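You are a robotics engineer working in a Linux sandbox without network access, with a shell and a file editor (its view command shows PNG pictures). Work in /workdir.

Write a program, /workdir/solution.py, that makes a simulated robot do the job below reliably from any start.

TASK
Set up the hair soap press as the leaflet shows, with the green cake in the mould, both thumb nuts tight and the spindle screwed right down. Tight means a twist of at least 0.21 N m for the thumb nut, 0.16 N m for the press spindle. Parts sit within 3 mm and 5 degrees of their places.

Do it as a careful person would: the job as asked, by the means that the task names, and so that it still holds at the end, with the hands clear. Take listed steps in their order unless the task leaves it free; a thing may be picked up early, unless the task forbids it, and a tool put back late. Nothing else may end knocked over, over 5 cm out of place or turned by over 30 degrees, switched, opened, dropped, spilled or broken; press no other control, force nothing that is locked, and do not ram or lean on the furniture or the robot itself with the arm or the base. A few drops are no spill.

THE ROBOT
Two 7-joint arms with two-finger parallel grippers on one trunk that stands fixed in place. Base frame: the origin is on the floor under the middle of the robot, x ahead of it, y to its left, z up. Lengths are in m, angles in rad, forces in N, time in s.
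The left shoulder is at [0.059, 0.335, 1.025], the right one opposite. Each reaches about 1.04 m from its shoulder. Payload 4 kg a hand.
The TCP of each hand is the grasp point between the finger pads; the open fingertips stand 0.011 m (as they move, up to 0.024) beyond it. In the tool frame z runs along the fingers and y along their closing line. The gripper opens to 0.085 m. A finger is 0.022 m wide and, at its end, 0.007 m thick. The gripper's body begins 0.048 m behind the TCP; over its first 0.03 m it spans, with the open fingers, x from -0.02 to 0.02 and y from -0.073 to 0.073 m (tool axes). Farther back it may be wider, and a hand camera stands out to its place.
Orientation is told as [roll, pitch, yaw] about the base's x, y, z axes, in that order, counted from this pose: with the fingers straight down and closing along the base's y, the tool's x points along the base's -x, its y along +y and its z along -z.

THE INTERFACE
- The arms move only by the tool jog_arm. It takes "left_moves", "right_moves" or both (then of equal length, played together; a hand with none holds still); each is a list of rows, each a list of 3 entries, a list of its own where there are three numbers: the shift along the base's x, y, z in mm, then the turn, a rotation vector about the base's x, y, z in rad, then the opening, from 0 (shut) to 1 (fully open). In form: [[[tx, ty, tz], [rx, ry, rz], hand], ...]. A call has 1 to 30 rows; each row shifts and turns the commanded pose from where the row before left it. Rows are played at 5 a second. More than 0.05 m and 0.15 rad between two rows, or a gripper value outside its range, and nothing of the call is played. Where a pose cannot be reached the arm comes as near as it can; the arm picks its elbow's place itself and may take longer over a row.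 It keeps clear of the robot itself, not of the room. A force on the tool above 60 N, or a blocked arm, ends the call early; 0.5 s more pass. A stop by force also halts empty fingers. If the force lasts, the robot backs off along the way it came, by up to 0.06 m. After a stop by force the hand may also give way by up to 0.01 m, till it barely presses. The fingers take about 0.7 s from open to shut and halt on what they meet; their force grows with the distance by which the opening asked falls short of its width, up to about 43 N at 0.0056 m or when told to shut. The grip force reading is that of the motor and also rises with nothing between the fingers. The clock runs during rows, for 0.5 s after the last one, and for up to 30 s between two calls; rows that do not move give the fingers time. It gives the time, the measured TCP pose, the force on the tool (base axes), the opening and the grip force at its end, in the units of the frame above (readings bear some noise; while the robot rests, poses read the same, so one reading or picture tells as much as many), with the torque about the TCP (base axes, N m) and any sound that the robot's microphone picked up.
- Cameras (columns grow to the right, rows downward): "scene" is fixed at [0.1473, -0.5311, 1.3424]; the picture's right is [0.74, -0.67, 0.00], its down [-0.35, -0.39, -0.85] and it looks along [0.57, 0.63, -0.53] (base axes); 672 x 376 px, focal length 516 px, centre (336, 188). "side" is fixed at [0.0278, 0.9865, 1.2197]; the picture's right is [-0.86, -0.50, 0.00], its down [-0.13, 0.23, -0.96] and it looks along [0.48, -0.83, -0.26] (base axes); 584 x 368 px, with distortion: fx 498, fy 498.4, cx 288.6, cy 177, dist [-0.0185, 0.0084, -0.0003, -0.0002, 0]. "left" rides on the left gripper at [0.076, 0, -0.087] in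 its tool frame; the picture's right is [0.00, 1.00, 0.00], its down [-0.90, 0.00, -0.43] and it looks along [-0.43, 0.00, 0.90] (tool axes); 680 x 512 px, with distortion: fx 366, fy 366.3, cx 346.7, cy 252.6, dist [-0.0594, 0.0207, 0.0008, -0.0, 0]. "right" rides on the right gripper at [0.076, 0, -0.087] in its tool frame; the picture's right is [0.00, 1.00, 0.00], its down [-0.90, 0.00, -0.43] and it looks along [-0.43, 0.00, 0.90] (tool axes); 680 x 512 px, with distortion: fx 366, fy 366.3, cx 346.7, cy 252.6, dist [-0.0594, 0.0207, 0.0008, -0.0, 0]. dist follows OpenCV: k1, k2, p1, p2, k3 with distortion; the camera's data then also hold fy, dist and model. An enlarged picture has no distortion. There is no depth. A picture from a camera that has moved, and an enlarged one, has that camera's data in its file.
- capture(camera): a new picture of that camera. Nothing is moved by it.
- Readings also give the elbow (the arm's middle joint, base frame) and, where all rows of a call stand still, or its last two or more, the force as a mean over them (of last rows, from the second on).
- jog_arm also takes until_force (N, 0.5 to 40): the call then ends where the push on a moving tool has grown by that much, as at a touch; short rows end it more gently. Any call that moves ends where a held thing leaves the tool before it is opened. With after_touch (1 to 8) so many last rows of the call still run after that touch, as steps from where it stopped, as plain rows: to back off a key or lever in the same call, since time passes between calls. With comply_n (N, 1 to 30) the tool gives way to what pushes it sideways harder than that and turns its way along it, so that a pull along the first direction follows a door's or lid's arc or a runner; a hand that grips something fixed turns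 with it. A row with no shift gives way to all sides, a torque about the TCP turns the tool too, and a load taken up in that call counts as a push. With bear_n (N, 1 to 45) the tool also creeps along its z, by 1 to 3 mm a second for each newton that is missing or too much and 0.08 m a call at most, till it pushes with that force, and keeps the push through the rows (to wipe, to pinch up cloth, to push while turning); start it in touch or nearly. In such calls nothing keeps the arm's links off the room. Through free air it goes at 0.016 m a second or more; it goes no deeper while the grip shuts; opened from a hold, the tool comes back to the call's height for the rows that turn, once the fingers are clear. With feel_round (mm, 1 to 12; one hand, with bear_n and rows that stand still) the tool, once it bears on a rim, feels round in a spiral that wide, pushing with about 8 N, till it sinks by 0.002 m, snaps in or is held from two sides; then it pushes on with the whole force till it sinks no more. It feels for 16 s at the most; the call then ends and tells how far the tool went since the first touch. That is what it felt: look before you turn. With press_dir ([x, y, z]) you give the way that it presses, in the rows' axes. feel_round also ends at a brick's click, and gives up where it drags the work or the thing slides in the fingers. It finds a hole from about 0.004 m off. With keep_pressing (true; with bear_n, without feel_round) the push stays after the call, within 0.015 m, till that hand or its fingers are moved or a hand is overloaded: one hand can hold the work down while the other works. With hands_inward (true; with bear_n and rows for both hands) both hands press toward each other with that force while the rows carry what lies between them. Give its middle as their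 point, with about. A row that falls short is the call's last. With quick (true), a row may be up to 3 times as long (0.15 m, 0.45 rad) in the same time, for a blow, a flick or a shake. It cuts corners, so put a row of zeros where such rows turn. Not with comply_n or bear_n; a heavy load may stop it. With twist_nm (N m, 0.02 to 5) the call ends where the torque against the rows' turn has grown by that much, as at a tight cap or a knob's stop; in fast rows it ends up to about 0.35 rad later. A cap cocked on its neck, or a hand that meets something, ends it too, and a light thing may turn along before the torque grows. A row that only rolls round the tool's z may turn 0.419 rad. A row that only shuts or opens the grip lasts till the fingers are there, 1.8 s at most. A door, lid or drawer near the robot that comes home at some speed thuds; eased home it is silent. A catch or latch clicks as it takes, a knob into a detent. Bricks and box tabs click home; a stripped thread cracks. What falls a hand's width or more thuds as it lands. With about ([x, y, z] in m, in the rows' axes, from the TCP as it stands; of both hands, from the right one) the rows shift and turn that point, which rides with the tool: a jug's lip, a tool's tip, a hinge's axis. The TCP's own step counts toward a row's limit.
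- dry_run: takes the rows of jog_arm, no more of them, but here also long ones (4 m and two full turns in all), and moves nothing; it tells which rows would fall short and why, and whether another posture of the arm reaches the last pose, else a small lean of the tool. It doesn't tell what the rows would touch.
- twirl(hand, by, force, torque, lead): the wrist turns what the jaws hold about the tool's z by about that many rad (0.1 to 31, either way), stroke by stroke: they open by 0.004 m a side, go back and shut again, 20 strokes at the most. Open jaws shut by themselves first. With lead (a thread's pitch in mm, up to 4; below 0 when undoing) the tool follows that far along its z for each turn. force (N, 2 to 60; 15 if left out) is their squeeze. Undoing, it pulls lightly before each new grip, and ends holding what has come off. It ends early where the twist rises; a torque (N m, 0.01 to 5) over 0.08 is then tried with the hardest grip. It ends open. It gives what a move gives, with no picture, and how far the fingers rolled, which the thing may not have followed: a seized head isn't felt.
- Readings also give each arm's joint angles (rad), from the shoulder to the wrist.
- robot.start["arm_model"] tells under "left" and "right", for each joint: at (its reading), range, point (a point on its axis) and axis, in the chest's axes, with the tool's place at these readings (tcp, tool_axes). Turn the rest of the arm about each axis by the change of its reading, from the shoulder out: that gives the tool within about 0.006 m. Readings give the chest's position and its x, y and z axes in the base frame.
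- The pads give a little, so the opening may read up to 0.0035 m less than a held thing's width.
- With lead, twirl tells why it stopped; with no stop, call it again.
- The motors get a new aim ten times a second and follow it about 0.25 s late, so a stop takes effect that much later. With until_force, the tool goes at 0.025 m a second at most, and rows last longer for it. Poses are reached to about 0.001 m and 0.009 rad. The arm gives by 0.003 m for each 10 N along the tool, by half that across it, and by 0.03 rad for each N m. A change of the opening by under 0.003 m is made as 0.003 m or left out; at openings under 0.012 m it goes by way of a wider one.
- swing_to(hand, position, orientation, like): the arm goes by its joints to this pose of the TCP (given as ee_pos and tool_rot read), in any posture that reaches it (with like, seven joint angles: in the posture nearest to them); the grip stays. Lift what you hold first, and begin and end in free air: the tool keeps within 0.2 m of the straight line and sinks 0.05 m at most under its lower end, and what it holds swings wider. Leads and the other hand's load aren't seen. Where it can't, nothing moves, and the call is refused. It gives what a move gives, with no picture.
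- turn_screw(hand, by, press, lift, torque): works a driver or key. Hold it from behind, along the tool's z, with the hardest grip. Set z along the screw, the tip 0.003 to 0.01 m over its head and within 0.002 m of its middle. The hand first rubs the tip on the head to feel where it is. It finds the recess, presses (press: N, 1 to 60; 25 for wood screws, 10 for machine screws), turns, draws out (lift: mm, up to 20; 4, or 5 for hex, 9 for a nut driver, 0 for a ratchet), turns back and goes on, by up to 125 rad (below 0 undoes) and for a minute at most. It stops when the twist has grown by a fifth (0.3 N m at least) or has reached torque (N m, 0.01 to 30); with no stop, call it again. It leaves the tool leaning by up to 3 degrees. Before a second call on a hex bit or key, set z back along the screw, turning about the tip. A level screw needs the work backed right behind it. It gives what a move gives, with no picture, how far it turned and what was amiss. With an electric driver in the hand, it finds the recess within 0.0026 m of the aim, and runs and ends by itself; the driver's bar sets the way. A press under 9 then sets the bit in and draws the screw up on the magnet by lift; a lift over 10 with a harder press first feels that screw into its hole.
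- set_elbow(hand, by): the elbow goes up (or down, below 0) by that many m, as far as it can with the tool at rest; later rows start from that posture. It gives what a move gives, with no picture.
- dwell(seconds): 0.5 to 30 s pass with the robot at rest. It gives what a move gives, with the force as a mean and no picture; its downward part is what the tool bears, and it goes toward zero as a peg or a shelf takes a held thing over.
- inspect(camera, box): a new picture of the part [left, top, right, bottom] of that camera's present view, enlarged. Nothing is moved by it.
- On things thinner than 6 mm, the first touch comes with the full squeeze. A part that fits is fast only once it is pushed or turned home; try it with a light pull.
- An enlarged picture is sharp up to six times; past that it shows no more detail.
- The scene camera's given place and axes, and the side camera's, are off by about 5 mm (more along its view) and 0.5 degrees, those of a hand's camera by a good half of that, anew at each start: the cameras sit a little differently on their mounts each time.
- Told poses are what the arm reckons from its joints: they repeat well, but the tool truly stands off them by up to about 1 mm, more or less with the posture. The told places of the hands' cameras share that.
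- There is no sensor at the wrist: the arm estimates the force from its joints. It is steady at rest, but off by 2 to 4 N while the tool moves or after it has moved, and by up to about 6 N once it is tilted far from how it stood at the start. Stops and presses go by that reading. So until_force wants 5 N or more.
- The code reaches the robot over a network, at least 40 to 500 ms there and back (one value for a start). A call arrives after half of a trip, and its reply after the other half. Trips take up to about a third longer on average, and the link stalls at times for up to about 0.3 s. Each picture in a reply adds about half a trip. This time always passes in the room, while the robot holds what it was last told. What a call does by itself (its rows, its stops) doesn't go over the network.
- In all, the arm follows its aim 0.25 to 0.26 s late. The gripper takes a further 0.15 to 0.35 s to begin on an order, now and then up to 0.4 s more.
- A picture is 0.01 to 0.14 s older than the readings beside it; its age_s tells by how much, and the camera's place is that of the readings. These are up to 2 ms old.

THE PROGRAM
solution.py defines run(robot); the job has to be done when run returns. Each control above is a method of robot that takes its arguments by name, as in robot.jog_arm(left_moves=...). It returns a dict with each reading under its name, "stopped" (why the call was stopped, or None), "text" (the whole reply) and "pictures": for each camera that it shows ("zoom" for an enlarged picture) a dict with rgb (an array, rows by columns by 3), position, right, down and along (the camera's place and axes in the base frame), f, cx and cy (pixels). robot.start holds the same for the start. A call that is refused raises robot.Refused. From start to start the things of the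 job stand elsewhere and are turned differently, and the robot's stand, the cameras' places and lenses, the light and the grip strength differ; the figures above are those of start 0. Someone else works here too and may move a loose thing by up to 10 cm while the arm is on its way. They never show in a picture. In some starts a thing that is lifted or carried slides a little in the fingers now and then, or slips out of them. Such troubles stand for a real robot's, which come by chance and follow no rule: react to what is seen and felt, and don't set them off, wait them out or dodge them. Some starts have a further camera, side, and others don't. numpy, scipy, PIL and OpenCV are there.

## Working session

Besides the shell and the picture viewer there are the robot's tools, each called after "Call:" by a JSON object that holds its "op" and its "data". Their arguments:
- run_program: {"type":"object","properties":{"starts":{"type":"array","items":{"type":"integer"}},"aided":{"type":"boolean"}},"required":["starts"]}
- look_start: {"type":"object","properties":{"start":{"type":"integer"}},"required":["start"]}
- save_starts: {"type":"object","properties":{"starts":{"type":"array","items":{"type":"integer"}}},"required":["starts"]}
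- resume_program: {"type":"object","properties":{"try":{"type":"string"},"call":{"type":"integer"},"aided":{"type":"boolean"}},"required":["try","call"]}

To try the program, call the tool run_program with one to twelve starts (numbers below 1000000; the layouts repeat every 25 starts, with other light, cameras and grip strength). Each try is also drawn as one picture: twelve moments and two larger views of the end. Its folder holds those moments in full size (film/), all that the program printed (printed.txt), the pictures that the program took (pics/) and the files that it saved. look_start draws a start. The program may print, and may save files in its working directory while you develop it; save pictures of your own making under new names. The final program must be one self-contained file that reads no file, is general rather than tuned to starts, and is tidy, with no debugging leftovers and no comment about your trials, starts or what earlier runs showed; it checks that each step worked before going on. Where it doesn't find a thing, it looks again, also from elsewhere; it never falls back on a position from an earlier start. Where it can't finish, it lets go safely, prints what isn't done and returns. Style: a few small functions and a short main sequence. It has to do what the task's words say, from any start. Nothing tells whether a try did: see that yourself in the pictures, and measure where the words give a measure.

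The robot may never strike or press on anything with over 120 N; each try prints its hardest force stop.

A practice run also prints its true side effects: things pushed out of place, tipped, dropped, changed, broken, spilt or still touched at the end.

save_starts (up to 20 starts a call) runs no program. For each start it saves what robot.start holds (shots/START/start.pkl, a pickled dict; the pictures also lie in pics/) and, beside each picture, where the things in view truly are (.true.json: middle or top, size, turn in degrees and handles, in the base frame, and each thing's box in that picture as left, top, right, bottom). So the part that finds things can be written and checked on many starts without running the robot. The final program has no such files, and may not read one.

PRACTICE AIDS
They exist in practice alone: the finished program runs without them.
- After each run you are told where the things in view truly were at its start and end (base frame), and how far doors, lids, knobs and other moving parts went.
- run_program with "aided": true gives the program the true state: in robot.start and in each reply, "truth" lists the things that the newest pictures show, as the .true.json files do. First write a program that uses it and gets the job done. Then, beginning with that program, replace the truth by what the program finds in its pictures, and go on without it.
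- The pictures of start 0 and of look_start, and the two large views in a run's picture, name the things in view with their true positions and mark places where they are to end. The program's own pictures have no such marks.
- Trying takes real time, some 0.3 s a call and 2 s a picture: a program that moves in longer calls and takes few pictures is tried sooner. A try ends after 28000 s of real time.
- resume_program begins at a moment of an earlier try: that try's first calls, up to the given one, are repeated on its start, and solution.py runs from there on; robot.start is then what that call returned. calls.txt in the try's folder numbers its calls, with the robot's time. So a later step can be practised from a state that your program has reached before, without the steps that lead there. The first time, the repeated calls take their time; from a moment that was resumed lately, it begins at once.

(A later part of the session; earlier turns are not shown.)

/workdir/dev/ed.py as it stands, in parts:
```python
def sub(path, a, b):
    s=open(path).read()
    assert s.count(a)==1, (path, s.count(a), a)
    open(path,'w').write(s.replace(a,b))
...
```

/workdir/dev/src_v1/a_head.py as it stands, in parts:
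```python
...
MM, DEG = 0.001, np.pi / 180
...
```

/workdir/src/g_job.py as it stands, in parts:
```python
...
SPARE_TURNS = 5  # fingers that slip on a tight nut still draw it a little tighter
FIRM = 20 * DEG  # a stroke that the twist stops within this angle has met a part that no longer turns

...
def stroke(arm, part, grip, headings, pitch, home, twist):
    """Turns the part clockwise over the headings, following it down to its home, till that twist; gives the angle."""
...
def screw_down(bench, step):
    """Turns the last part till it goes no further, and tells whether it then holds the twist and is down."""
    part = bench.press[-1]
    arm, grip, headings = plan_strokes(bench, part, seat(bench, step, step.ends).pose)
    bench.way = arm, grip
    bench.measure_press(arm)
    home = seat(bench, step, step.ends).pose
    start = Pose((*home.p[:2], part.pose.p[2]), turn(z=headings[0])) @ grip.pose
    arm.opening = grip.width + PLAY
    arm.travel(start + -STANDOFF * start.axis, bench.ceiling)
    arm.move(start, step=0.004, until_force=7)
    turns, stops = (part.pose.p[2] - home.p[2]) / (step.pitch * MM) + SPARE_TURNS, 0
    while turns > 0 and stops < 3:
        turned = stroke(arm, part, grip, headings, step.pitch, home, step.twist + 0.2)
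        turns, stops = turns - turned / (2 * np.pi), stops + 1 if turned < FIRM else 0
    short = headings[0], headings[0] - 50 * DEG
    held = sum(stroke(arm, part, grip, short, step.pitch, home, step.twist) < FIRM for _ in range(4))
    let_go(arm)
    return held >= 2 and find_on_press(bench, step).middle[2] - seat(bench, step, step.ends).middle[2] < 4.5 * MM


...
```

```bash
cd /workdir; cat src/e_plan.py src/f_bench.py; cat dev/ed.py dev/build.sh dev/final.sh dev/sum.sh dev/yaws.py
```

```text
# ---------------------------------------------------------------- choosing a grip

PLAY, STANDOFF = 0.012, 0.035


class Grip:
    """A way to hold a part, such that a point on the pads (across, back from the tip) is at (x, z) of the part."""

    def __init__(self, width, lean, pad, at, roll=0, dislike=0.0):
        self.width, self.dislike = width * MM, dislike + lean / 50 + abs(roll) / 360
        R = hand_axes(0, lean * DEG)
        self.pose = Pose(np.array([at[0], 0, at[1]]) * MM - R @ (pad[0] * MM, 0, fingertip(self.width) - pad[1] * MM),
                         R @ turn(z=roll * DEG))


def flank_grips(width, lowest, x=0, margin=11):
    """Grips on an upright flank at x, with the fingers' lower corner at the height `lowest`."""
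    return [Grip(width, lean, (-11, 0), (x + margin * (lean / 45 - 1), lowest), dislike=abs(x) / 12)
            for lean in (0, 12, 24, 36, 48)]


def righting_grips(width, lowest, width_below, highest):
    """Grips from the side and from below, with the fingers' corner at the height `lowest` or `highest`."""
    return [grip for roll in (0, 180) for lean in (48, 60, 75, 90) for grip in (
        Grip(width, lean, (-11, 0), (lean / 9 - 5, lowest), roll),
        Grip(width_below, 180 - lean, (11, 0), (lean / 9 - 5, highest), roll))]


RIGHTING_GRIPS = {DIE: righting_grips(49, 8.3, 59, 12), RING: righting_grips(58, 15, 58, 29),
                  CAKE: righting_grips(45, 4, 45, 18), PISTON: righting_grips(22, 18, 49, 20),
                  NUT: righting_grips(28, 2.5, 28, 11.5), SPINDLE: righting_grips(42, 38, 42, 51), BRIDGE: []}
GRIPS = {
    DIE: flank_grips(49, 8.3, margin=4),
    RING: flank_grips(58, 22),
    CAKE: flank_grips(45, 8),
    PISTON: flank_grips(22, 18),
    BRIDGE: [grip for x in (0, -18, 18, -36, 36) for grip in flank_grips(32, 2.5, x)],
    NUT: flank_grips(28, 2.5),
    SPINDLE: flank_grips(42, 38)  # a lying one is taken by the knob's flank, by the collar or by the knob's faces
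    + [Grip(42, lean, (0, depth), (0, 46), roll, 8 / depth - 0.6)
       for depth, lean, roll in product((12, 7, 3), range(30, 91, 10), (0, 180))]
    + [Grip(22, lean, (0, 5), (0, 23), roll, 1.7) for lean, roll in product((75, 90), (0, 180))]
    + [Grip(16, 90, (0, 3), (-14, 46), roll, 2.2) for roll in (90, -90)],
}


def awkwardness(arm, tool, width, things, ceiling):
    """How hard it is to bring the hand to this pose and away again; infinite where it cannot be done."""
    spare = min(arm.spare_reach(tool), arm.spare_reach(arm.raised(tool, ceiling)))
    twist = abs(arm.unfold(tool)[5])
    if spare < 0 or twist > 150 * DEG:
        return np.inf
    shut, wide = tool @ hand_points(width), tool @ hand_points(width + PLAY)
    if any(thing.gaps(shut).min() < 0.3 * MM for thing in things):
        return np.inf
    swept = np.vstack([wide + UP * 0.004 - tool.axis * back for back in (0, STANDOFF / 2, STANDOFF)])
    room = min(thing.gaps(swept).min() for thing in things)
    return 3 * max(0, 1 - room / 0.006) + max(0, 1 - spare / 0.03) + (twist / 2.2) ** 2 if room > MM else np.inf


def easiest(bench, arm, part, hold, width, lifted=None):
    """The (awkwardness, tool pose) of the best way round to hold the part so (tool pose in the part's frame)."""
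    things, ceiling = nearby(bench.obstacles(lifted or part), part), bench.ceiling + part.shape.height / 2
    tools = [part.pose @ Pose(R=spin) @ hold for spin in yaws(2 if part.shape is BRIDGE else 36, 2 * np.pi)]
    return min(((awkwardness(arm, tool, width, things, ceiling), tool) for tool in tools), key=lambda way: way[0])


def rests(bench, part):
    """The part as it could be set down on the freest spots of the board: upright, about to fall so, or lying."""
    spots = []
    for y in (0.03, -0.21):
        places = bench.furniture[0].pose @ grid(np.arange(-0.21, -0.1, 0.02), np.arange(y, y + 0.19, 0.02), [0.009])
        room = np.min([thing.gaps(places) for thing in bench.loose + bench.press if thing is not part], axis=0)
        spots += [places[room.argmax()]] * int(room.max() > part.shape.radius + 0.015)
    tilts = np.array([90] if part.shape is SPINDLE else [0, 30, 55, 90]) * DEG
    return [Thing(part.shape, part.shape.resting(spot, R))
            for tilt in tilts[tilts < part.pose.tilt + 28 * DEG] for R in tipped(tilt, 4) for spot in spots]


def ways_to(bench, arms, part, grips, goals):
    """For each goal that the part can be taken to: the best (arm, grip, tool pose there, tool pose at the goal)."""
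    takes = [(*easiest(bench, arm, part, grip.pose, grip.width), arm, grip) for arm, grip in product(arms, grips)]
    for goal in goals:
        ways = [(np.inf,)]
        for taking, take, arm, grip in takes:
            if taking < np.inf:
                putting, put = easiest(bench, arm, goal, grip.pose, grip.width, lifted=part)
                ways.append((taking + putting + grip.dislike + 0.6 * bench.failures[arm, grip], arm, grip, take, put))
        cost, *way = min(ways, key=lambda way: way[0])
        if cost < np.inf:
            note(f"plan {part.shape.name} cost {cost:.2f} {way[0].side} grip {grips.index(way[1])} lean {(np.pi-way[1].pose.tilt)/DEG:.0f} tilt {part.pose.tilt/DEG:.0f} -> {goal.pose.tilt/DEG:.0f}", way[0].unfold(way[2])[3:] / DEG, way[0].unfold(way[3])[3:] / DEG, goal.pose.p)  # dev
            yield way


def plan_carry(bench, arms, part, seated):
    """The arm, the grip and the tool pose for taking the part and, if it must be set down first, the pose for that."""
    for arm, grip, take, _ in ways_to(bench, arms, part, GRIPS[part.shape], [seated]):
        return arm, grip, take, None
    for way in ways_to(bench, arms, part, GRIPS[part.shape] + RIGHTING_GRIPS[part.shape], rests(bench, part)):
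        return way
    raise Trouble(f"no grip reaches both the {part.shape.name} and its place")


def plan_strokes(bench, part, home):
    """The arm, the grip and the widest run of headings (from, to) for turning the part down to its home."""
    things, ways = nearby(bench.obstacles(part), part), []
    for arm, grip in product(bench.arms, GRIPS[part.shape][:5]):
        headings = arm.bearing(home.p) + np.arange(-70, 71, 10) * DEG
        tools = [Pose(home.p, turn(z=heading)) @ grip.pose for heading in headings]
        easy = [awkwardness(arm, tool, grip.width, things, bench.ceiling) < 2 for tool in tools]
        dislike = 2 * grip.dislike + 0.6 * bench.failures[arm, grip]
        ways += [(headings[b] - headings[a] - dislike, arm, grip, (headings[b], headings[a]))
                 for a, b in combinations(range(len(easy)), 2) if b - a >= 5 and all(easy[a:b + 1])]
    if not ways:
        raise Trouble(f"there is no room to turn the {part.shape.name}")
    note("strokes", best(ways)[1].side, "lean %.0f" % (180 - best(ways)[2].pose.tilt / DEG), np.array(best(ways)[3]) / DEG)  # dev
    return best(ways)[1:]


# ---------------------------------------------------------------- the bench

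LOOSE = (BRIDGE, DIE, PISTON, CAKE, RING, NUT, NUT, STAND, SPINDLE, BAR, CARTON)
LOOKOUTS = (((0.45, 0.2, 45), (0.60, 0.17, 25.5)), ((0.48, 0.33, 38), (0.57, 0.14, 30)))


def block_out(views, thing):
    for view in views:
        view.screens = []
        view.block_out(*(thing.points + 2.5 * MM * corner for corner in grid(*[(-1, 1)] * 3)))


class Bench:
    """The robot's arms, and what is known of the furniture, the loose things and the press with its seated parts."""

    def __init__(self, robot):
        self.arms, self.troubles = [Arm(robot, side) for side in ("left", "right")], (Trouble, robot.Refused)
        self.furniture, self.loose, self.press, self.surveys = [], [], [], 0
        self.dropped = set()  # the shapes that may have fallen, and so may lie any way up
        self.gauge = None  # the arm whose camera measured the press last
        self.way, self.failures = None, Counter()  # the (arm, grip) in use, and how often each has failed

    @property
    def ceiling(self):
        """A height that clears all that stands on the board."""
        return max((thing.points[:, 2].max() for thing in self.loose + self.press), default=0.9) + 0.018

    def obstacles(self, part):
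        return [thing for thing in self.furniture + self.loose + self.press if thing is not part]

    def neighbours(self, part):
        return nearby([thing for thing in self.loose if thing is not part], part, 0.05)

    def lying(self, shape):
        return [thing for thing in self.loose if thing.shape is shape]

    def nearer(self, thing):
        return self.arms[int(thing.middle[1] < 0)]

    def park(self, arm):
        pose = Pose((0.52, arm.sign * 0.5, 1.03), hand_axes(arm.sign * 20 * DEG, 0))
        if norm(arm.tool.p - pose.p) > 0.02:
            arm.swing(pose, self.ceiling)

    def lookout(self, arm, x, y, lean):
        R = hand_axes(0, lean * DEG)
        return Pose((x, arm.sign * y, 1.13) - R @ CAMERA.p, R)

    def overview(self, arm, x, y, lean):
        arm.swing(self.lookout(arm, x, y, lean), self.ceiling)
        view = arm.view((10, 8, 670, 504))
        view.block_out_hand(arm.tool, arm.width)
        view.block_out(grid((0.3, TABLE_EDGE + 0.005), (-0.8, 0.8), [TABLE_TOP]))
        return view

    def search_fallen(self, views, shape, guesses, spread):
        """The fit (score, pose) near one of the guesses (middle, turns) that explains most edges and has a footing."""
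        def merit(fit):
            gap = min(thing.gaps(fit[1] @ shape.points).min() for thing in self.furniture + self.press)
            seen = sum(view.sample(view.free, view.outline(shape, fit[1])[1]).sum() for view in views)
            return (fit[0] - 0.2) * seen / (1 + min((gap / 0.006) ** 2, 1))

        score, pose = max((search(views, shape, middle, spread, turns) for middle, turns in guesses), key=merit)
        return 1.2 * score, pose

    def find(self, views, shape):
        """The best fit (score, pose) of the shape on the board or beside it."""
        step = 5 * MM if shape.mark is None else 3 * MM
        places = grid(np.arange(TABLE_EDGE + 0.01, 0.88, step), np.arange(-0.48, 0.48, step), [TABLE_TOP + 0.0045])
        places[:, 1] += self.furniture[0].pose.p[1]
        for thing in self.loose + self.press:
            if thing.shape in (BASE, STAND) and thing.shape is not shape:
                places[thing.gaps(places + UP * 0.008) < 0] += UP * thing.shape.block[2]
        likely = likely_places(views, shape, places, shape.turns[::3] if shape.mark is None else ())
        if shape in self.dropped:
            guesses = [(place + UP * 0.02, shape.turns) for place in likely]
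            guesses += [(shape.resting(place, turns[0]) @ shape.middle, turns) for turns in shape.falls
                        for place in likely_places(views, shape, places, turns[::2])]
            return self.search_fallen(views, shape, guesses, (0.008, 0.008, 0.012))
        rise, depth = (0.024, 0.008) if shape is SPINDLE else (shape.middle[2], 0.004)
        return best(search(views, shape, place + UP * rise, (0.012, 0.012, depth), shape.turns) for place in likely)

    def survey(self):
        """Looks over the bench with both hands, each time from elsewhere, and finds all things anew."""
        views = [self.overview(arm, *lookout) for lookout in LOOKOUTS[self.surveys % 2] for arm in self.arms]
        self.surveys, self.loose = self.surveys + 1, []
        keep("survey", views)  # dev
        if not self.furniture:
            board = locate(views, BOARD, np.array([0.78, 0, 0.75]), BOARD.turns, (0.06, 0.25, 0), 8 * MM)[1]
            board.p[2] = TABLE_TOP
            self.furniture = [Thing(BOARD, board), Thing(TABLE, Pose((0.94, 0, TABLE_TOP - TABLE.height))),
                              Thing(LEAFLET, board @ Pose((0.065, 0, 0), turn(y=15 * DEG)) @ Pose((0.06, 0, 0)))]
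        for view in views:
            view.block_out(self.furniture[2].pose @ grid([-0.06], (-0.22, 0.22), (-0.02, 0.29)))
        score, pose = best([self.find(views, BASE)] + [settle(views, BASE, base.pose) for base in self.press[:1]])
        log("survey", Thing(BASE, pose), score)  # dev
        self.press, self.gauge = self.press or [Thing(BASE, pose)], None
        self.move_press(pose @ Pose(R=turn(z=np.pi * (pose.R[:, 0] @ self.press[0].pose.R[:, 0] < 0))))
        missing = list(LOOSE)
        for part in self.press[1:]:
            missing.remove(part.shape)
            block_out(views, part)
        for shape in sorted(missing, key=lambda shape: shape in self.dropped):
            score, pose = self.find(views, shape)
            log("survey", Thing(shape, pose), score)  # dev
            if score > 0.7 * shape.sure:
                self.loose.append(Thing(shape, pose))
                if shape is not STAND:
                    block_out(views, self.loose[-1])

    def close_views(self, arm, point, radius):
        """Pictures of the point from two sides, which change with each survey."""
        self.park(self.arms[arm is self.arms[0]])
        lean, views = np.interp(norm((point - arm.shoulder)[:2]), (0.5, 0.8, 1.0), (0, 28, 50)), []
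        for aside, more in ((12, 24), (-8, 0)) if self.surveys % 2 else ((-20, 24), (15, 5)):
            heading = arm.bearing(point) + arm.sign * aside * DEG
            tool = aimed(point, max(0.25, 2.6 * radius), heading, (lean + more) * DEG)
            arm.travel(arm.raised(tool, self.ceiling), self.ceiling)
            views.append(arm.look(point, radius))
        return views

    def measure(self, arm, part):
        """Looks closely at a loose part, and corrects its pose and those of its neighbours."""
        views = self.close_views(arm, part.middle, part.shape.radius / 2 + 0.06)
        keep("measure", views)  # dev
        for thing in [part] + self.neighbours(part):
            shape, spread = thing.shape, (0.02, 0.02, 0.012)
            if shape in self.dropped:
                guesses = product([thing.middle], (shape.turns, *shape.falls))
                score, pose = self.search_fallen(views, shape, guesses, spread)
            else:
                score, pose = search(views, shape, thing.middle, spread, [thing.pose.R, *shape.turns])
            log("measure" if thing is part else "  neighbour", Thing(thing.shape, pose), score)  # dev
            if score > shape.sure:
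                thing.pose = pose
            elif thing is part:
                show(views[1], part)  # dev
                raise Trouble(f"the {part.shape.name} is not where it was")

    def move_press(self, pose):
        shift = pose @ self.press[0].pose.inv
        for part in self.press:
            part.pose = shift @ part.pose

    def measure_press(self, arm, *expected):
        """Looks closely at the press, which may also bear the expected parts, and corrects its pose."""
        base = self.press[0]
        views = self.close_views(arm, base.pose @ (0, 0, 0.05), 0.105)
        keep("press", views)  # dev
        for view in views:
            view.screens = self.press[1:] + list(expected)
        score, pose = locate(views, BASE, base.middle, [base.pose.R], (0.012, 0.012, 0), 2 * MM)
        log("base", Thing(BASE, pose), score, base)  # dev
        if score < 0.25:
            show(views[1], base)  # dev
            raise Trouble("the press is not where it was")
        self.move_press(pose)
        self.gauge = arm
        return views
def sub(path, a, b):
    s=open(path).read()
    assert s.count(a)==1, (path, s.count(a), a)
    open(path,'w').write(s.replace(a,b))
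A,B,C,D,E,F,G=('/workdir/src/'+n+'.py' for n in ('a_head','b_shapes','c_vision','d_arm','e_plan','f_bench','g_job'))
H='/workdir/dev/hooks.py'
#!/bin/bash
cd /workdir; cat src/[a-z]_*.py "$@" > solution.py; python3 -c "import ast;ast.parse(open('solution.py').read())" && wc -l solution.py
#!/bin/bash
cd /workdir; cat src/[a-z]_*.py | grep -v '# dev$' > solution.py; python3 -c "import ast;ast.parse(open('solution.py').read())" && wc -l solution.py
awk 'length>120 {print FILENAME": "FNR": "length}' solution.py
#!/bin/bash
# short digest of runs
for d in "$@"; do echo "#### $d"; awk '
/^  stroke/ {s=s" "$2($4==1?"!":""); next}
/the torque grew/ {next}
/joints/ {j++; if (j<3) print substr($0,1,130); next}
/^base|^survey|^put cost|neighbour|^calibrated|^measure|^again|^near|^width|^load|^PUT|^ON PRESS/ {if (ENVIRON["V"]) {if (s) print "strokes"s; s=""; print substr($0,1,130)}; next}
{if (s) print "strokes"s; s=""; print substr($0,1,($1=="TRUE"?330:150))}' /workdir/runs/$d/printed.txt; done
import pickle,glob,sys,numpy as np,re
for d in sys.argv[1:]:
    print('##',d, 'grip', re.findall(r'grip (\d+\.\d)', open(f'/workdir/runs/{d}/printed.txt').read())[:12]); hist={}
    for f in sorted(glob.glob(f'/workdir/runs/{d}/k*_press.pkl')):
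        T=pickle.load(open(f,'rb'))[-1]
        if 'press base' not in T: continue
        b=np.array(T['press base'][0]['centre'])
        for n in ('thumb nut','press spindle'):
            for t in T.get(n,[]):
                c=(np.array(t['centre'])-b)*1000
                if c[2]>45 and np.hypot(*c[:2])<80:
                    key=n[-3:]+('' if n[0]=='p' else '+' if c[1]>0 else '-'); e=(round(c[2]),t['yaw']-T['press base'][0]['yaw'])
                    if hist.setdefault(key,[e])[-1]!=e: hist[key].append(e)
    for k,h in hist.items(): print('  ',k,[(z,int((h[0][1]-y+180)%360-180)) for z,y in h])
```

```bash
cd /workdir/dev; cat > /tmp/e.py <<'EOF'
from ed import *
sub(G, """    held = sum(stroke(arm, part, grip, short, step.pitch, home, step.twist) < FIRM for _ in range(4))
""", """    held = sum(stroke(arm, part, grip, short, step.pitch, home, step.twist) < FIRM for _ in range(4))
    for _ in range(2):  # a hand that the twist stops springs back with the part, so the last strokes slip instead
        stroke(arm, part, grip, short, step.pitch, home, SLIPPING)
""")
sub(G, """FIRM = 20 * DEG""", """SLIPPING = 2.0  # a twist (N m) that is not reached, for the fingers slip first
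FIRM = 20 * DEG""")
EOF
PYTHONPATH=. python3 /tmp/e.py; cd ..; dev/build.sh dev/hooks.py
```

```text
1333 solution.py
```

Call:
{"op": "run_program", "data": {"starts": [4,56,5,35], "aided": true}}

```text
start 4: the program ran to its end; ended at 1566 s after 624 calls; force stops 0; side effects: none; picture: runs/049_start4/film.png
truly, at the start (base frame, m): press base middle [0.718, 0.137, 0.808], turned -89.0 degrees; flower die middle [0.543, 0.358, 0.763], turned 19.0 degrees; mould ring middle [0.72, 0.292, 0.776], turned -89.0 degrees; soap cake middle [0.654, 0.39, 0.764], turned -166.0 degrees; press piston middle [0.743, 0.399, 0.767], turned -88.0 degrees; press bridge middle [0.594, 0.134, 0.761], turned -89.0 degrees; thumb nut middle [0.606, -0.006, 0.761], turned -52.0 degrees; thumb nut middle [0.667, -0.053, 0.761], turned -148.0 degrees; press spindle middle [0.737, -0.111, 0.775], turned -22.0 degrees; shampoo bar middle [0.638, -0.19, 0.755], turned -94.0 degrees; parts stand middle [0.742, -0.043, 0.766], turned -89.0 degrees; green mailer left inner wall middle [0.658, -0.301, 0.746], turned to 0.0 degrees (shut 90.0, open 0.0); hair oil carton middle [0.758, -0.185, 0.756], turned -94.0 degrees; green mailer left front ear middle [0.571, -0.38, 0.746], turned to -0.0 degrees (shut 90.0, open 0.0); green mailer left wall top middle [0.658, -0.335, 0.746], turned to 0.0 degrees (shut 90.0, open 0.0)
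truly, at the end (base frame, m): press base middle [0.719, 0.136, 0.808], turned -89.0 degrees; flower die middle [0.72, 0.135, 0.772], turned -18.0 degrees; mould ring middle [0.72, 0.135, 0.793], turned -128.0 degrees; soap cake middle [0.72, 0.135, 0.792], turned 171.0 degrees; press piston middle [0.72, 0.134, 0.819], turned -115.0 degrees; press bridge middle [0.72, 0.137, 0.846], turned -89.0 degrees; thumb nut middle [0.718, 0.206, 0.86], turned -56.0 degrees; thumb nut middle [0.72, 0.066, 0.86], turned -157.0 degrees; press spindle middle [0.72, 0.137, 0.862], turned -109.0 degrees; green mailer front wall middle [0.57, -0.5, 0.746], turned to 0.0 degrees (shut 90.0, open 0.0); green mailer left front ear middle [0.571, -0.38, 0.746], turned to -0.0 degrees (shut 90.0, open 0.0); green mailer right front ear middle [0.571, -0.62, 0.746], turned to -0.0 degrees (shut 90.0, open 0.0); green mailer middle [0.658, -0.5, 0.746], turned -90.0 degrees; green mailer left outer wall middle [0.658, -0.37, 0.746], turned to -0.0 degrees (shut 90.0, open 0.0); green mailer right outer wall middle [0.658, -0.63, 0.746], turned to -0.0 degrees (shut 90.0, open 0.0); green mailer left wall top middle [0.658, -0.335, 0.746], turned to 0.0 degrees (shut 90.0, open 0.0)
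truly, parts that move: green mailer left inner wall turns from 90 (shut) to 0 (open) degrees: 0 at the start, 0 to 0 on the way, 0 at the end; green mailer left front ear turns from 90 (shut) to 0 (open) degrees: -0 at the start, -0 to -0 on the way, -0 at the end; green mailer left wall top turns from 90 (shut) to 0 (open) degrees: 0 at the start, 0 to 0 on the way, 0 at the end; green mailer left outer wall turns from 90 (shut) to 0 (open) degrees: -0 at the start, -0 to -0 on the way, -0 at the end; green mailer front wall turns from 90 (shut) to 0 (open) degrees: 0 at the start, 0 to 0 on the way, 0 at the end; green mailer right front ear turns from 90 (shut) to 0 (open) degrees: -0 at the start, -0 to -0 on the way, -0 at the end; green mailer right outer wall turns from 90 (shut) to 0 (open) degrees: -0 at the start, -0 to -0 on the way, -0 at the end; green mailer right wall top turns from 90 (shut) to 0 (open) degrees: 0 at the start, 0 to 0 on the way, 0 at the end
5.9 [-1.2  0.2  2.4]
  stroke 140 stop 0 at 0.36 z 5.2 [-2.   0.6  0.1]
  stroke 140 stop 0 at 0.36 z 4.6 [-1.1  0.9  2.8]
  stroke 140 stop 0 at 0.36 z 3.9 [-1.2  1.5  2.9]
  stroke 140 stop 0 at 0.36 z 3.2 [-3.2 -1.4  2.8]
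  stroke 140 stop 0 at 0.36 z 2.5 [-1.1  0.3  2.4]
  stroke 140 stop 0 at 0.36 z 1.8 [-1.7 -1.2  3.4]
  stroke 140 stop 0 at 0.36 z 1.2 [-0.9 -0.5  1.6]
  stroke 140 stop 0 at 0.36 z 0.5 [-2.8  0.   0.4]
   [stop 579] stopped in row 7 (left hand): the torque grew by the amount asked; the commanded pose is now the measured one
  stroke 44 stop 1 at 0.36 z 0.0 [-1.8  1.3  0.4]
   [stop 583] stopped in row 3 (left hand): the torque grew by the amount asked; the commanded pose is now the measured one
  stroke 13 stop 1 at 0.36 z 0.0 [0.9 1.5 0.1]
   [stop 587] stopped in row 2 (left hand): the torque grew by the amount asked; the commanded pose is now the measured one
  stroke 3 stop 1 at 0.36 z 0.0 [-0.2  1.2 -0.4]
   [stop 591] stopped in row 2 (left hand): the torque grew by the amount asked; the commanded pose is now the measured one
  stroke 4 stop 1 at 0.36 z 0.0 [-0.7  0.4  2.2]
   [stop 595] stopped in row 2 (left hand): the torque grew by the amount asked; the commanded pose is now the measured one
  stroke 0 stop 1 at 0.16 z 0.0 [-0.9  0.1 -0.8]
   [stop 599] stopped in row 2 (left hand): the torque grew by the amount asked; the commanded pose is now the measured one
  stroke 1 stop 1 at 0.16 z 0.0 [-2.2  1.  -1. ]
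   [stop 603] stopped in row 2 (left hand): the torque grew by the amount asked; the commanded pose is now the measured one
  stroke 0 stop 1 at 0.16 z 0.0 [-2.8  0.2  0.6]
   [stop 607] stopped in row 2 (left hand): the torque grew by the amount asked; the commanded pose is now the measured one
  stroke 1 stop 1 at 0.16 z 0.0 [-2.   1.2  0.2]
  stroke 50 stop 0 at 2.00 z 0.0 [-1.6  0.4  1.2]
  stroke 50 stop 0 at 2.00 z 0.0 [ 0.2  1.2 -0.7]
base press base 0.45 [721 136 811] tilt 0.0 err [1.8 0.3 2.7] tilt 0 rel [ 0.4 -0.4  0.6] yaw 0.04
ON PRESS press spindle 0.53 [721 138 864] tilt 0.0 err [1.1 0.7 2.1] tilt 0 rel [ 1.4 -0.3 80.2] yaw -50.26
=== checkpoint 9 calls 624 time 1565.9 real 1058 cpu 233
TRUE {'base': [[0.0, 0.0, 0.0, 0]], 'die': [[1.0, -1.0, -36.0, 0]], 'ring': [[1.0, -1.0, -15.0, 0]], 'cake': [[1.0, -1.0, -16.0, 0]], 'piston': [[1.0, -2.0, 11.0, 0]], 'bridge': [[1.0, 1.0, 38.0, 0]], 'nut': [[-1.0, 70.0, 52.0, 0], [1.0, -70.0, 52.0, 0]], 'spindle': [[1.0, 1.0, 54.0, 0]], 'board': [[65.0, 2.0, -59.0, 0]]}

start 56: the program ran to its end; ended at 1798 s after 715 calls; force stops 0; side effects: none; picture: runs/049_start56/film.png
truly, at the start (base frame, m): press base middle [0.708, -0.028, 0.808], turned -90.0 degrees; flower die middle [0.571, 0.169, 0.763], turned -38.0 degrees; mould ring middle [0.712, 0.127, 0.776], turned -90.0 degrees; soap cake middle [0.647, 0.187, 0.765], turned -90.0 degrees; press piston middle [0.718, 0.214, 0.77], turned -143.0 degrees; press bridge middle [0.551, -0.018, 0.761], turned 89.0 degrees; thumb nut middle [0.589, -0.139, 0.761], turned -174.0 degrees; thumb nut middle [0.546, -0.263, 0.761], turned 68.0 degrees; press spindle middle [0.665, -0.197, 0.768], turned -31.0 degrees; shampoo bar middle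 [0.638, -0.34, 0.755], turned -94.0 degrees; parts stand middle [0.728, -0.208, 0.766], turned -90.0 degrees; green mailer left inner wall middle [0.658, -0.451, 0.746], turned to 0.0 degrees (shut 90.0, open 0.0); hair oil carton middle [0.758, -0.335, 0.756], turned -94.0 degrees; green mailer left wall top middle [0.658, -0.485, 0.746], turned to 0.0 degrees (shut 90.0, open 0.0); green mailer left front ear middle [0.571, -0.53, 0.746], turned to -0.0 degrees (shut 90.0, open 0.0); green mailer left outer wall middle [0.658, -0.52, 0.746], turned to -0.0 degrees (shut 90.0, open 0.0)
truly, at the end (base frame, m): press base middle [0.708, -0.028, 0.808], turned -90.0 degrees; flower die middle [0.709, -0.028, 0.772], turned -43.0 degrees; mould ring middle [0.709, -0.029, 0.793], turned -122.0 degrees; soap cake middle [0.708, -0.028, 0.792], turned -107.0 degrees; press piston middle [0.71, -0.029, 0.819], turned -167.0 degrees; press bridge middle [0.708, -0.029, 0.846], turned 90.0 degrees; thumb nut middle [0.709, 0.042, 0.86], turned 179.0 degrees; thumb nut middle [0.708, -0.098, 0.86], turned 59.0 degrees; press spindle middle [0.708, -0.029, 0.862], turned 108.0 degrees; green mailer left front ear middle [0.571, -0.53, 0.746], turned to -0.0 degrees (shut 90.0, open 0.0); green mailer left wall top middle [0.658, -0.485, 0.746], turned to 0.0 degrees (shut 90.0, open 0.0); green mailer left outer wall middle [0.658, -0.52, 0.746], turned to -0.0 degrees (shut 90.0, open 0.0); green mailer left inner wall middle [0.658, -0.451, 0.746], turned to 0.0 degrees (shut 90.0, open 0.0); green mailer front wall middle [0.57, -0.65, 0.746], turned to 0.0 degrees (shut 90.0, open 0.0); shampoo bar middle [0.638, -0.34, 0.755], turned -94.0 degrees; green mailer middle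 [0.658, -0.65, 0.746], turned -90.0 degrees
truly, parts that move: green mailer left inner wall turns from 90 (shut) to 0 (open) degrees: 0 at the start, 0 to 0 on the way, 0 at the end; green mailer left wall top turns from 90 (shut) to 0 (open) degrees: 0 at the start, 0 to 0 on the way, 0 at the end; green mailer left front ear turns from 90 (shut) to 0 (open) degrees: -0 at the start, -0 to -0 on the way, -0 at the end; green mailer left outer wall turns from 90 (shut) to 0 (open) degrees: -0 at the start, -0 to -0 on the way, -0 at the end; green mailer front wall turns from 90 (shut) to 0 (open) degrees: 0 at the start, 0 to 0 on the way, 0 at the end
5.7  1.7]
  stroke 120 stop 0 at 0.36 z 4.8 [ 2.1 -4.2  1.8]
  stroke 120 stop 0 at 0.36 z 4.2 [ 1.8 -5.5  3.4]
  stroke 120 stop 0 at 0.36 z 3.6 [ 2.4 -7.4  3.2]
  stroke 120 stop 0 at 0.36 z 3.0 [ 1.8 -5.6  2.7]
  stroke 120 stop 0 at 0.36 z 2.4 [ 0.5 -5.6  2.9]
  stroke 120 stop 0 at 0.36 z 1.8 [ 1.  -3.8  2.5]
  stroke 120 stop 0 at 0.36 z 1.3 [ 2.4 -3.5  2.9]
  stroke 120 stop 0 at 0.36 z 0.7 [ 2.9 -5.4  2. ]
   [stop 670] stopped in row 16 (right hand): the torque grew by the amount asked; the commanded pose is now the measured one
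  stroke 107 stop 1 at 0.36 z 0.1 [ 1.7 -2.3  2.5]
   [stop 674] stopped in row 3 (right hand): the torque grew by the amount asked; the commanded pose is now the measured one
  stroke 8 stop 1 at 0.36 z 0.0 [ 1.4 -0.6  3. ]
   [stop 678] stopped in row 3 (right hand): the torque grew by the amount asked; the commanded pose is now the measured one
  stroke 6 stop 1 at 0.36 z 0.0 [1.1 0.2 2.3]
   [stop 682] stopped in row 3 (right hand): the torque grew by the amount asked; the commanded pose is now the measured one
  stroke 7 stop 1 at 0.36 z 0.0 [ 1.9 -0.9  1.5]
   [stop 686] stopped in row 2 (right hand): the torque grew by the amount asked; the commanded pose is now the measured one
  stroke 0 stop 1 at 0.16 z 0.0 [ 1.7 -1.3  2.4]
   [stop 690] stopped in row 2 (right hand): the torque grew by the amount asked; the commanded pose is now the measured one
  stroke 1 stop 1 at 0.16 z 0.0 [ 1.3 -0.7  1. ]
   [stop 694] stopped in row 2 (right hand): the torque grew by the amount asked; the commanded pose is now the measured one
  stroke 1 stop 1 at 0.16 z 0.0 [ 1.4 -0.7  1.8]
   [stop 698] stopped in row 2 (right hand): the torque grew by the amount asked; the commanded pose is now the measured one
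  stroke 1 stop 1 at 0.16 z 0.0 [ 1.  -0.7  2. ]
  stroke 50 stop 0 at 2.00 z 0.0 [0.9 0.7 1.2]
  stroke 50 stop 0 at 2.00 z 0.0 [ 2.1 -2.3 -0.1]
base press base 0.42 [708 -27 807] tilt 0.0 err [ 0.4  0.8 -0.6] tilt 0 rel [ 0.6  0.3 -1.1] yaw 0.12
ON PRESS press spindle 0.47 [708 -28 862] tilt 0.0 err [-0.3  0.9 -0.3] tilt 0 rel [-0.9  0.7 81.1] yaw -71.90
=== checkpoint 9 calls 715 time 1798.3 real 1164 cpu 174
TRUE {'base': [[0.0, 0.0, 0.0, 0]], 'die': [[1.0, 0.0, -36.0, 0]], 'ring': [[1.0, -1.0, -15.0, 0]], 'cake': [[0.0, 0.0, -16.0, 0]], 'piston': [[2.0, -1.0, 11.0, 0]], 'bridge': [[0.0, -1.0, 38.0, 0]], 'nut': [[1.0, 70.0, 52.0, 0], [0.0, -70.0, 52.0, 0]], 'spindle': [[0.0, -1.0, 54.0, 0]], 'board': [[65.0, 0.0, -59.0, 0]]}

start 5: the program ran to its end; ended at 1908 s after 686 calls; force stops 0; side effects: none; picture: runs/049_start5/film.png
truly, at the start (base frame, m): press base middle [0.707, 0.088, 0.808], turned -88.0 degrees; flower die middle [0.567, 0.228, 0.763], turned -5.0 degrees; mould ring middle [0.706, 0.243, 0.776], turned -88.0 degrees; soap cake middle [0.558, 0.299, 0.765], turned -176.0 degrees; press piston middle [0.762, 0.348, 0.768], turned 39.0 degrees; press bridge middle [0.529, 0.033, 0.761], turned -96.0 degrees; thumb nut middle [0.667, -0.094, 0.761], turned 55.0 degrees; thumb nut middle [0.63, -0.153, 0.761], turned -20.0 degrees; press spindle middle [0.754, -0.161, 0.775], turned -46.0 degrees; shampoo bar middle [0.638, -0.24, 0.755], turned -94.0 degrees; work board middle [0.772, 0.09, 0.749], turned -88.0 degrees
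truly, at the end (base frame, m): press base middle [0.707, 0.088, 0.808], turned -88.0 degrees; flower die middle [0.708, 0.088, 0.772], turned -31.0 degrees; mould ring middle [0.708, 0.087, 0.793], turned -119.0 degrees; soap cake middle [0.706, 0.089, 0.792], turned 171.0 degrees; press piston middle [0.708, 0.087, 0.819], turned 20.0 degrees; press bridge middle [0.708, 0.088, 0.846], turned -88.0 degrees; thumb nut middle [0.705, 0.158, 0.86], turned 41.0 degrees; thumb nut middle [0.71, 0.018, 0.86], turned -27.0 degrees; press spindle middle [0.708, 0.088, 0.862], turned -128.0 degrees; green mailer front wall middle [0.57, -0.55, 0.746], turned to 0.0 degrees (shut 90.0, open 0.0); green mailer left front ear middle [0.571, -0.43, 0.746], turned to -0.0 degrees (shut 90.0, open 0.0); green mailer middle [0.658, -0.55, 0.746], turned -90.0 degrees; green mailer left outer wall middle [0.658, -0.42, 0.746], turned to -0.0 degrees (shut 90.0, open 0.0); green mailer right front ear middle [0.571, -0.67, 0.746], turned to -0.0 degrees (shut 90.0, open 0.0); green mailer left wall top middle [0.658, -0.385, 0.746], turned to 0.0 degrees (shut 90.0, open 0.0); green mailer left inner wall middle [0.658, -0.351, 0.746], turned to 0.0 degrees (shut 90.0, open 0.0)
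truly, parts that move: green mailer left inner wall turns from 90 (shut) to 0 (open) degrees: 0 at the start, 0 to 0 on the way, 0 at the end; green mailer left front ear turns from 90 (shut) to 0 (open) degrees: -0 at the start, -0 to -0 on the way, -0 at the end; green mailer left wall top turns from 90 (shut) to 0 (open) degrees: 0 at the start, 0 to 0 on the way, 0 at the end; green mailer left outer wall turns from 90 (shut) to 0 (open) degrees: -0 at the start, -0 to -0 on the way, -0 at the end; green mailer front wall turns from 90 (shut) to 0 (open) degrees: 0 at the start, 0 to 0 on the way, 0 at the end; green mailer right front ear turns from 90 (shut) to 0 (open) degrees: -0 at the start, -0 to -0 on the way, -0 at the end
0 stop 0 at 0.36 z 5.9 [-1.3  1.7  0. ]
  stroke 140 stop 0 at 0.36 z 5.2 [ 1.1 -1.   1.5]
  stroke 140 stop 0 at 0.36 z 4.6 [-0.1 -1.1  3. ]
  stroke 140 stop 0 at 0.36 z 3.9 [ 0.1 -1.3  0.6]
  stroke 140 stop 0 at 0.36 z 3.2 [ 0.  -2.4  1.9]
  stroke 140 stop 0 at 0.36 z 2.5 [ 0.6 -0.8  0.9]
  stroke 140 stop 0 at 0.36 z 1.8 [-0.4 -1.1  1.6]
  stroke 140 stop 0 at 0.36 z 1.2 [1.9 0.  0.3]
  stroke 140 stop 0 at 0.36 z 0.5 [ 0.9 -1.1  1.7]
   [stop 641] stopped in row 12 (left hand): the torque grew by the amount asked; the commanded pose is now the measured one
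  stroke 75 stop 1 at 0.36 z 0.0 [2.7 0.2 3.4]
   [stop 645] stopped in row 3 (left hand): the torque grew by the amount asked; the commanded pose is now the measured one
  stroke 15 stop 1 at 0.36 z 0.0 [0.7 0.6 3.9]
   [stop 649] stopped in row 3 (left hand): the torque grew by the amount asked; the commanded pose is now the measured one
  stroke 14 stop 1 at 0.36 z 0.0 [-0.3  0.   4.1]
   [stop 653] stopped in row 3 (left hand): the torque grew by the amount asked; the commanded pose is now the measured one
  stroke 15 stop 1 at 0.36 z 0.0 [0.3 0.8 2.5]
   [stop 657] stopped in row 2 (left hand): the torque grew by the amount asked; the commanded pose is now the measured one
  stroke 1 stop 1 at 0.16 z 0.0 [2.1 0.9 2.6]
   [stop 661] stopped in row 2 (left hand): the torque grew by the amount asked; the commanded pose is now the measured one
  stroke 0 stop 1 at 0.16 z 0.0 [1.7 1.  3.5]
   [stop 665] stopped in row 3 (left hand): the torque grew by the amount asked; the commanded pose is now the measured one
  stroke 5 stop 1 at 0.16 z 0.0 [0.  0.  4.3]
   [stop 669] stopped in row 2 (left hand): the torque grew by the amount asked; the commanded pose is now the measured one
  stroke 1 stop 1 at 0.16 z 0.0 [1.1 0.  3.2]
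  stroke 50 stop 0 at 2.00 z 0.0 [1.1 0.8 2.3]
  stroke 50 stop 0 at 2.00 z 0.0 [2.  0.7 2.1]
base press base 0.53 [708  88 809] tilt 0.0 err [ 0.9 -0.1  1. ] tilt 0 rel [-0.1 -0.2  0.4] yaw 0.04
ON PRESS press spindle 0.75 [709  88 862] tilt 0.0 err [ 0.6 -0.2 -0.4] tilt 0 rel [-0.1 -0.8 79.4] yaw -70.14
=== checkpoint 9 calls 686 time 1908.3 real 1159 cpu 114
TRUE {'base': [[0.0, 0.0, 0.0, 0]], 'die': [[1.0, 0.0, -36.0, 0]], 'ring': [[1.0, -1.0, -15.0, 0]], 'cake': [[-1.0, 1.0, -16.0, 0]], 'piston': [[1.0, -1.0, 11.0, 0]], 'bridge': [[1.0, 0.0, 38.0, 0]], 'nut': [[-2.0, 70.0, 52.0, 0], [3.0, -70.0, 52.0, 0]], 'spindle': [[1.0, 0.0, 54.0, 0]], 'board': [[65.0, 2.0, -59.0, 0]]}

start 35: the program ran to its end; ended at 2429 s after 969 calls; force stops 0; side effects: none; picture: runs/049_start35/film.png
truly, at the start (base frame, m): press base middle [0.745, -0.081, 0.808], turned 111.0 degrees; flower die middle [0.612, 0.031, 0.763], turned 2.0 degrees; mould ring middle [0.725, 0.089, 0.776], turned -90.0 degrees; soap cake middle [0.614, 0.157, 0.765], turned -94.0 degrees; press piston middle [0.736, 0.197, 0.767], turned 129.0 degrees; press bridge middle [0.563, -0.112, 0.761], turned -89.0 degrees; thumb nut middle [0.643, -0.23, 0.761], turned 69.0 degrees; thumb nut middle [0.553, -0.311, 0.761], turned -113.0 degrees; press spindle middle [0.738, -0.246, 0.788], turned -90.0 degrees; shampoo bar middle [0.638, -0.39, 0.755], turned -94.0 degrees; parts stand middle [0.738, -0.246, 0.766], turned -90.0 degrees; green mailer left inner wall middle [0.658, -0.501, 0.746], turned to 0.0 degrees (shut 90.0, open 0.0); hair oil carton middle [0.758, -0.385, 0.756], turned -94.0 degrees; green mailer left wall top middle [0.658, -0.535, 0.746], turned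 to 0.0 degrees (shut 90.0, open 0.0); green mailer left front ear middle [0.572, -0.58, 0.746], turned to -0.0 degrees (shut 90.0, open 0.0)
truly, at the end (base frame, m): press base middle [0.745, -0.082, 0.808], turned 110.0 degrees; flower die middle [0.746, -0.081, 0.772], turned -7.0 degrees; mould ring middle [0.746, -0.081, 0.793], turned -100.0 degrees; soap cake middle [0.743, -0.081, 0.792], turned -111.0 degrees; press piston middle [0.746, -0.081, 0.819], turned 111.0 degrees; press bridge middle [0.746, -0.081, 0.846], turned -70.0 degrees; thumb nut middle [0.721, -0.016, 0.86], turned 130.0 degrees; thumb nut middle [0.769, -0.147, 0.86], turned -118.0 degrees; press spindle middle [0.746, -0.081, 0.862], turned -80.0 degrees; green mailer left front ear middle [0.572, -0.58, 0.746], turned to -0.0 degrees (shut 90.0, open 0.0); green mailer left inner wall middle [0.658, -0.501, 0.746], turned to 0.0 degrees (shut 90.0, open 0.0); green mailer left wall top middle [0.658, -0.535, 0.746], turned to 0.0 degrees (shut 90.0, open 0.0); shampoo bar middle [0.638, -0.39, 0.755], turned -94.0 degrees; green mailer left outer wall middle [0.658, -0.57, 0.746], turned to -0.0 degrees (shut 90.0, open 0.0); green mailer front wall middle [0.571, -0.7, 0.746], turned to 0.0 degrees (shut 90.0, open 0.0); green mailer middle [0.658, -0.7, 0.746], turned -90.0 degrees
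truly, parts that move: green mailer left inner wall turns from 90 (shut) to 0 (open) degrees: 0 at the start, 0 to 0 on the way, 0 at the end; green mailer left wall top turns from 90 (shut) to 0 (open) degrees: 0 at the start, 0 to 0 on the way, 0 at the end; green mailer left front ear turns from 90 (shut) to 0 (open) degrees: -0 at the start, -0 to -0 on the way, -0 at the end; green mailer left outer wall turns from 90 (shut) to 0 (open) degrees: -0 at the start, -0 to -0 on the way, -0 at the end; green mailer front wall turns from 90 (shut) to 0 (open) degrees: 0 at the start, 0 to 0 on the way, 0 at the end; green mailer left back ear turns from 90 (shut) to 0 (open) degrees: 0 at the start, 0 to 0 on the way, 0 at the end
1. ]
  stroke 120 stop 0 at 0.36 z 4.7 [-1.7  0.2  0. ]
  stroke 120 stop 0 at 0.36 z 4.2 [-1.6  1.2 -0.8]
  stroke 120 stop 0 at 0.36 z 3.6 [-0.3 -0.7 -1.1]
  stroke 120 stop 0 at 0.36 z 3.0 [-1.7  1.  -0.4]
  stroke 120 stop 0 at 0.36 z 2.4 [-1.6  1.1 -0.7]
  stroke 120 stop 0 at 0.36 z 1.8 [-2.7  0.5 -1.4]
  stroke 120 stop 0 at 0.36 z 1.2 [2.5 0.8 0.3]
  stroke 120 stop 0 at 0.36 z 0.7 [ 2.6  0.2 -0.2]
   [stop 924] stopped in row 16 (right hand): the torque grew by the amount asked; the commanded pose is now the measured one
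  stroke 117 stop 1 at 0.36 z 0.1 [ 0.3  2.6 -0.2]
   [stop 928] stopped in row 2 (right hand): the torque grew by the amount asked; the commanded pose is now the measured one
  stroke 0 stop 1 at 0.36 z 0.0 [ 2.5  3.4 -3.4]
   [stop 932] stopped in row 2 (right hand): the torque grew by the amount asked; the commanded pose is now the measured one
  stroke 4 stop 1 at 0.36 z 0.0 [ 2.6  3.  -2.1]
   [stop 936] stopped in row 3 (right hand): the torque grew by the amount asked; the commanded pose is now the measured one
  stroke 6 stop 1 at 0.36 z 0.0 [ 3.   4.7 -1.5]
   [stop 940] stopped in row 2 (right hand): the torque grew by the amount asked; the commanded pose is now the measured one
  stroke 0 stop 1 at 0.16 z 0.0 [ 4.4  0.4 -2. ]
   [stop 944] stopped in row 2 (right hand): the torque grew by the amount asked; the commanded pose is now the measured one
  stroke 0 stop 1 at 0.16 z 0.0 [ 1.8  1.6 -1.5]
   [stop 948] stopped in row 2 (right hand): the torque grew by the amount asked; the commanded pose is now the measured one
  stroke 2 stop 1 at 0.16 z 0.0 [ 0.7  2.8 -2.5]
   [stop 952] stopped in row 2 (right hand): the torque grew by the amount asked; the commanded pose is now the measured one
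  stroke 2 stop 1 at 0.16 z 0.0 [ 1.9  2.7 -1.9]
  stroke 50 stop 0 at 2.00 z 0.0 [ 1.3  4.7 -2.7]
  stroke 50 stop 0 at 2.00 z 0.0 [ 1.6  3.5 -0.6]
base press base 0.45 [745 -81 808] tilt 0.0 err [-0.3  1.4  0. ] tilt 0 rel [ 0.2  0.1 -0.2] yaw -0.10
ON PRESS press spindle 0.64 [746 -80 861] tilt 0.0 err [-0.3  0.7 -0.8] tilt 0 rel [-0.1 -1.1 80. ] yaw -99.87
=== checkpoint 9 calls 969 time 2429.2 real 1909 cpu 681
TRUE {'base': [[0.0, 0.0, 0.0, 0]], 'die': [[1.0, 1.0, -36.0, 0]], 'ring': [[1.0, 1.0, -15.0, 0]], 'cake': [[-2.0, 1.0, -16.0, 0]], 'piston': [[1.0, 1.0, 11.0, 0]], 'bridge': [[1.0, 1.0, 38.0, 0]], 'nut': [[-24.0, 66.0, 52.0, 0], [24.0, -65.0, 52.0, 0]], 'spindle': [[1.0, 1.0, 54.0, 0]], 'board': [[39.0, 16.0, -59.0, 0]]}
```

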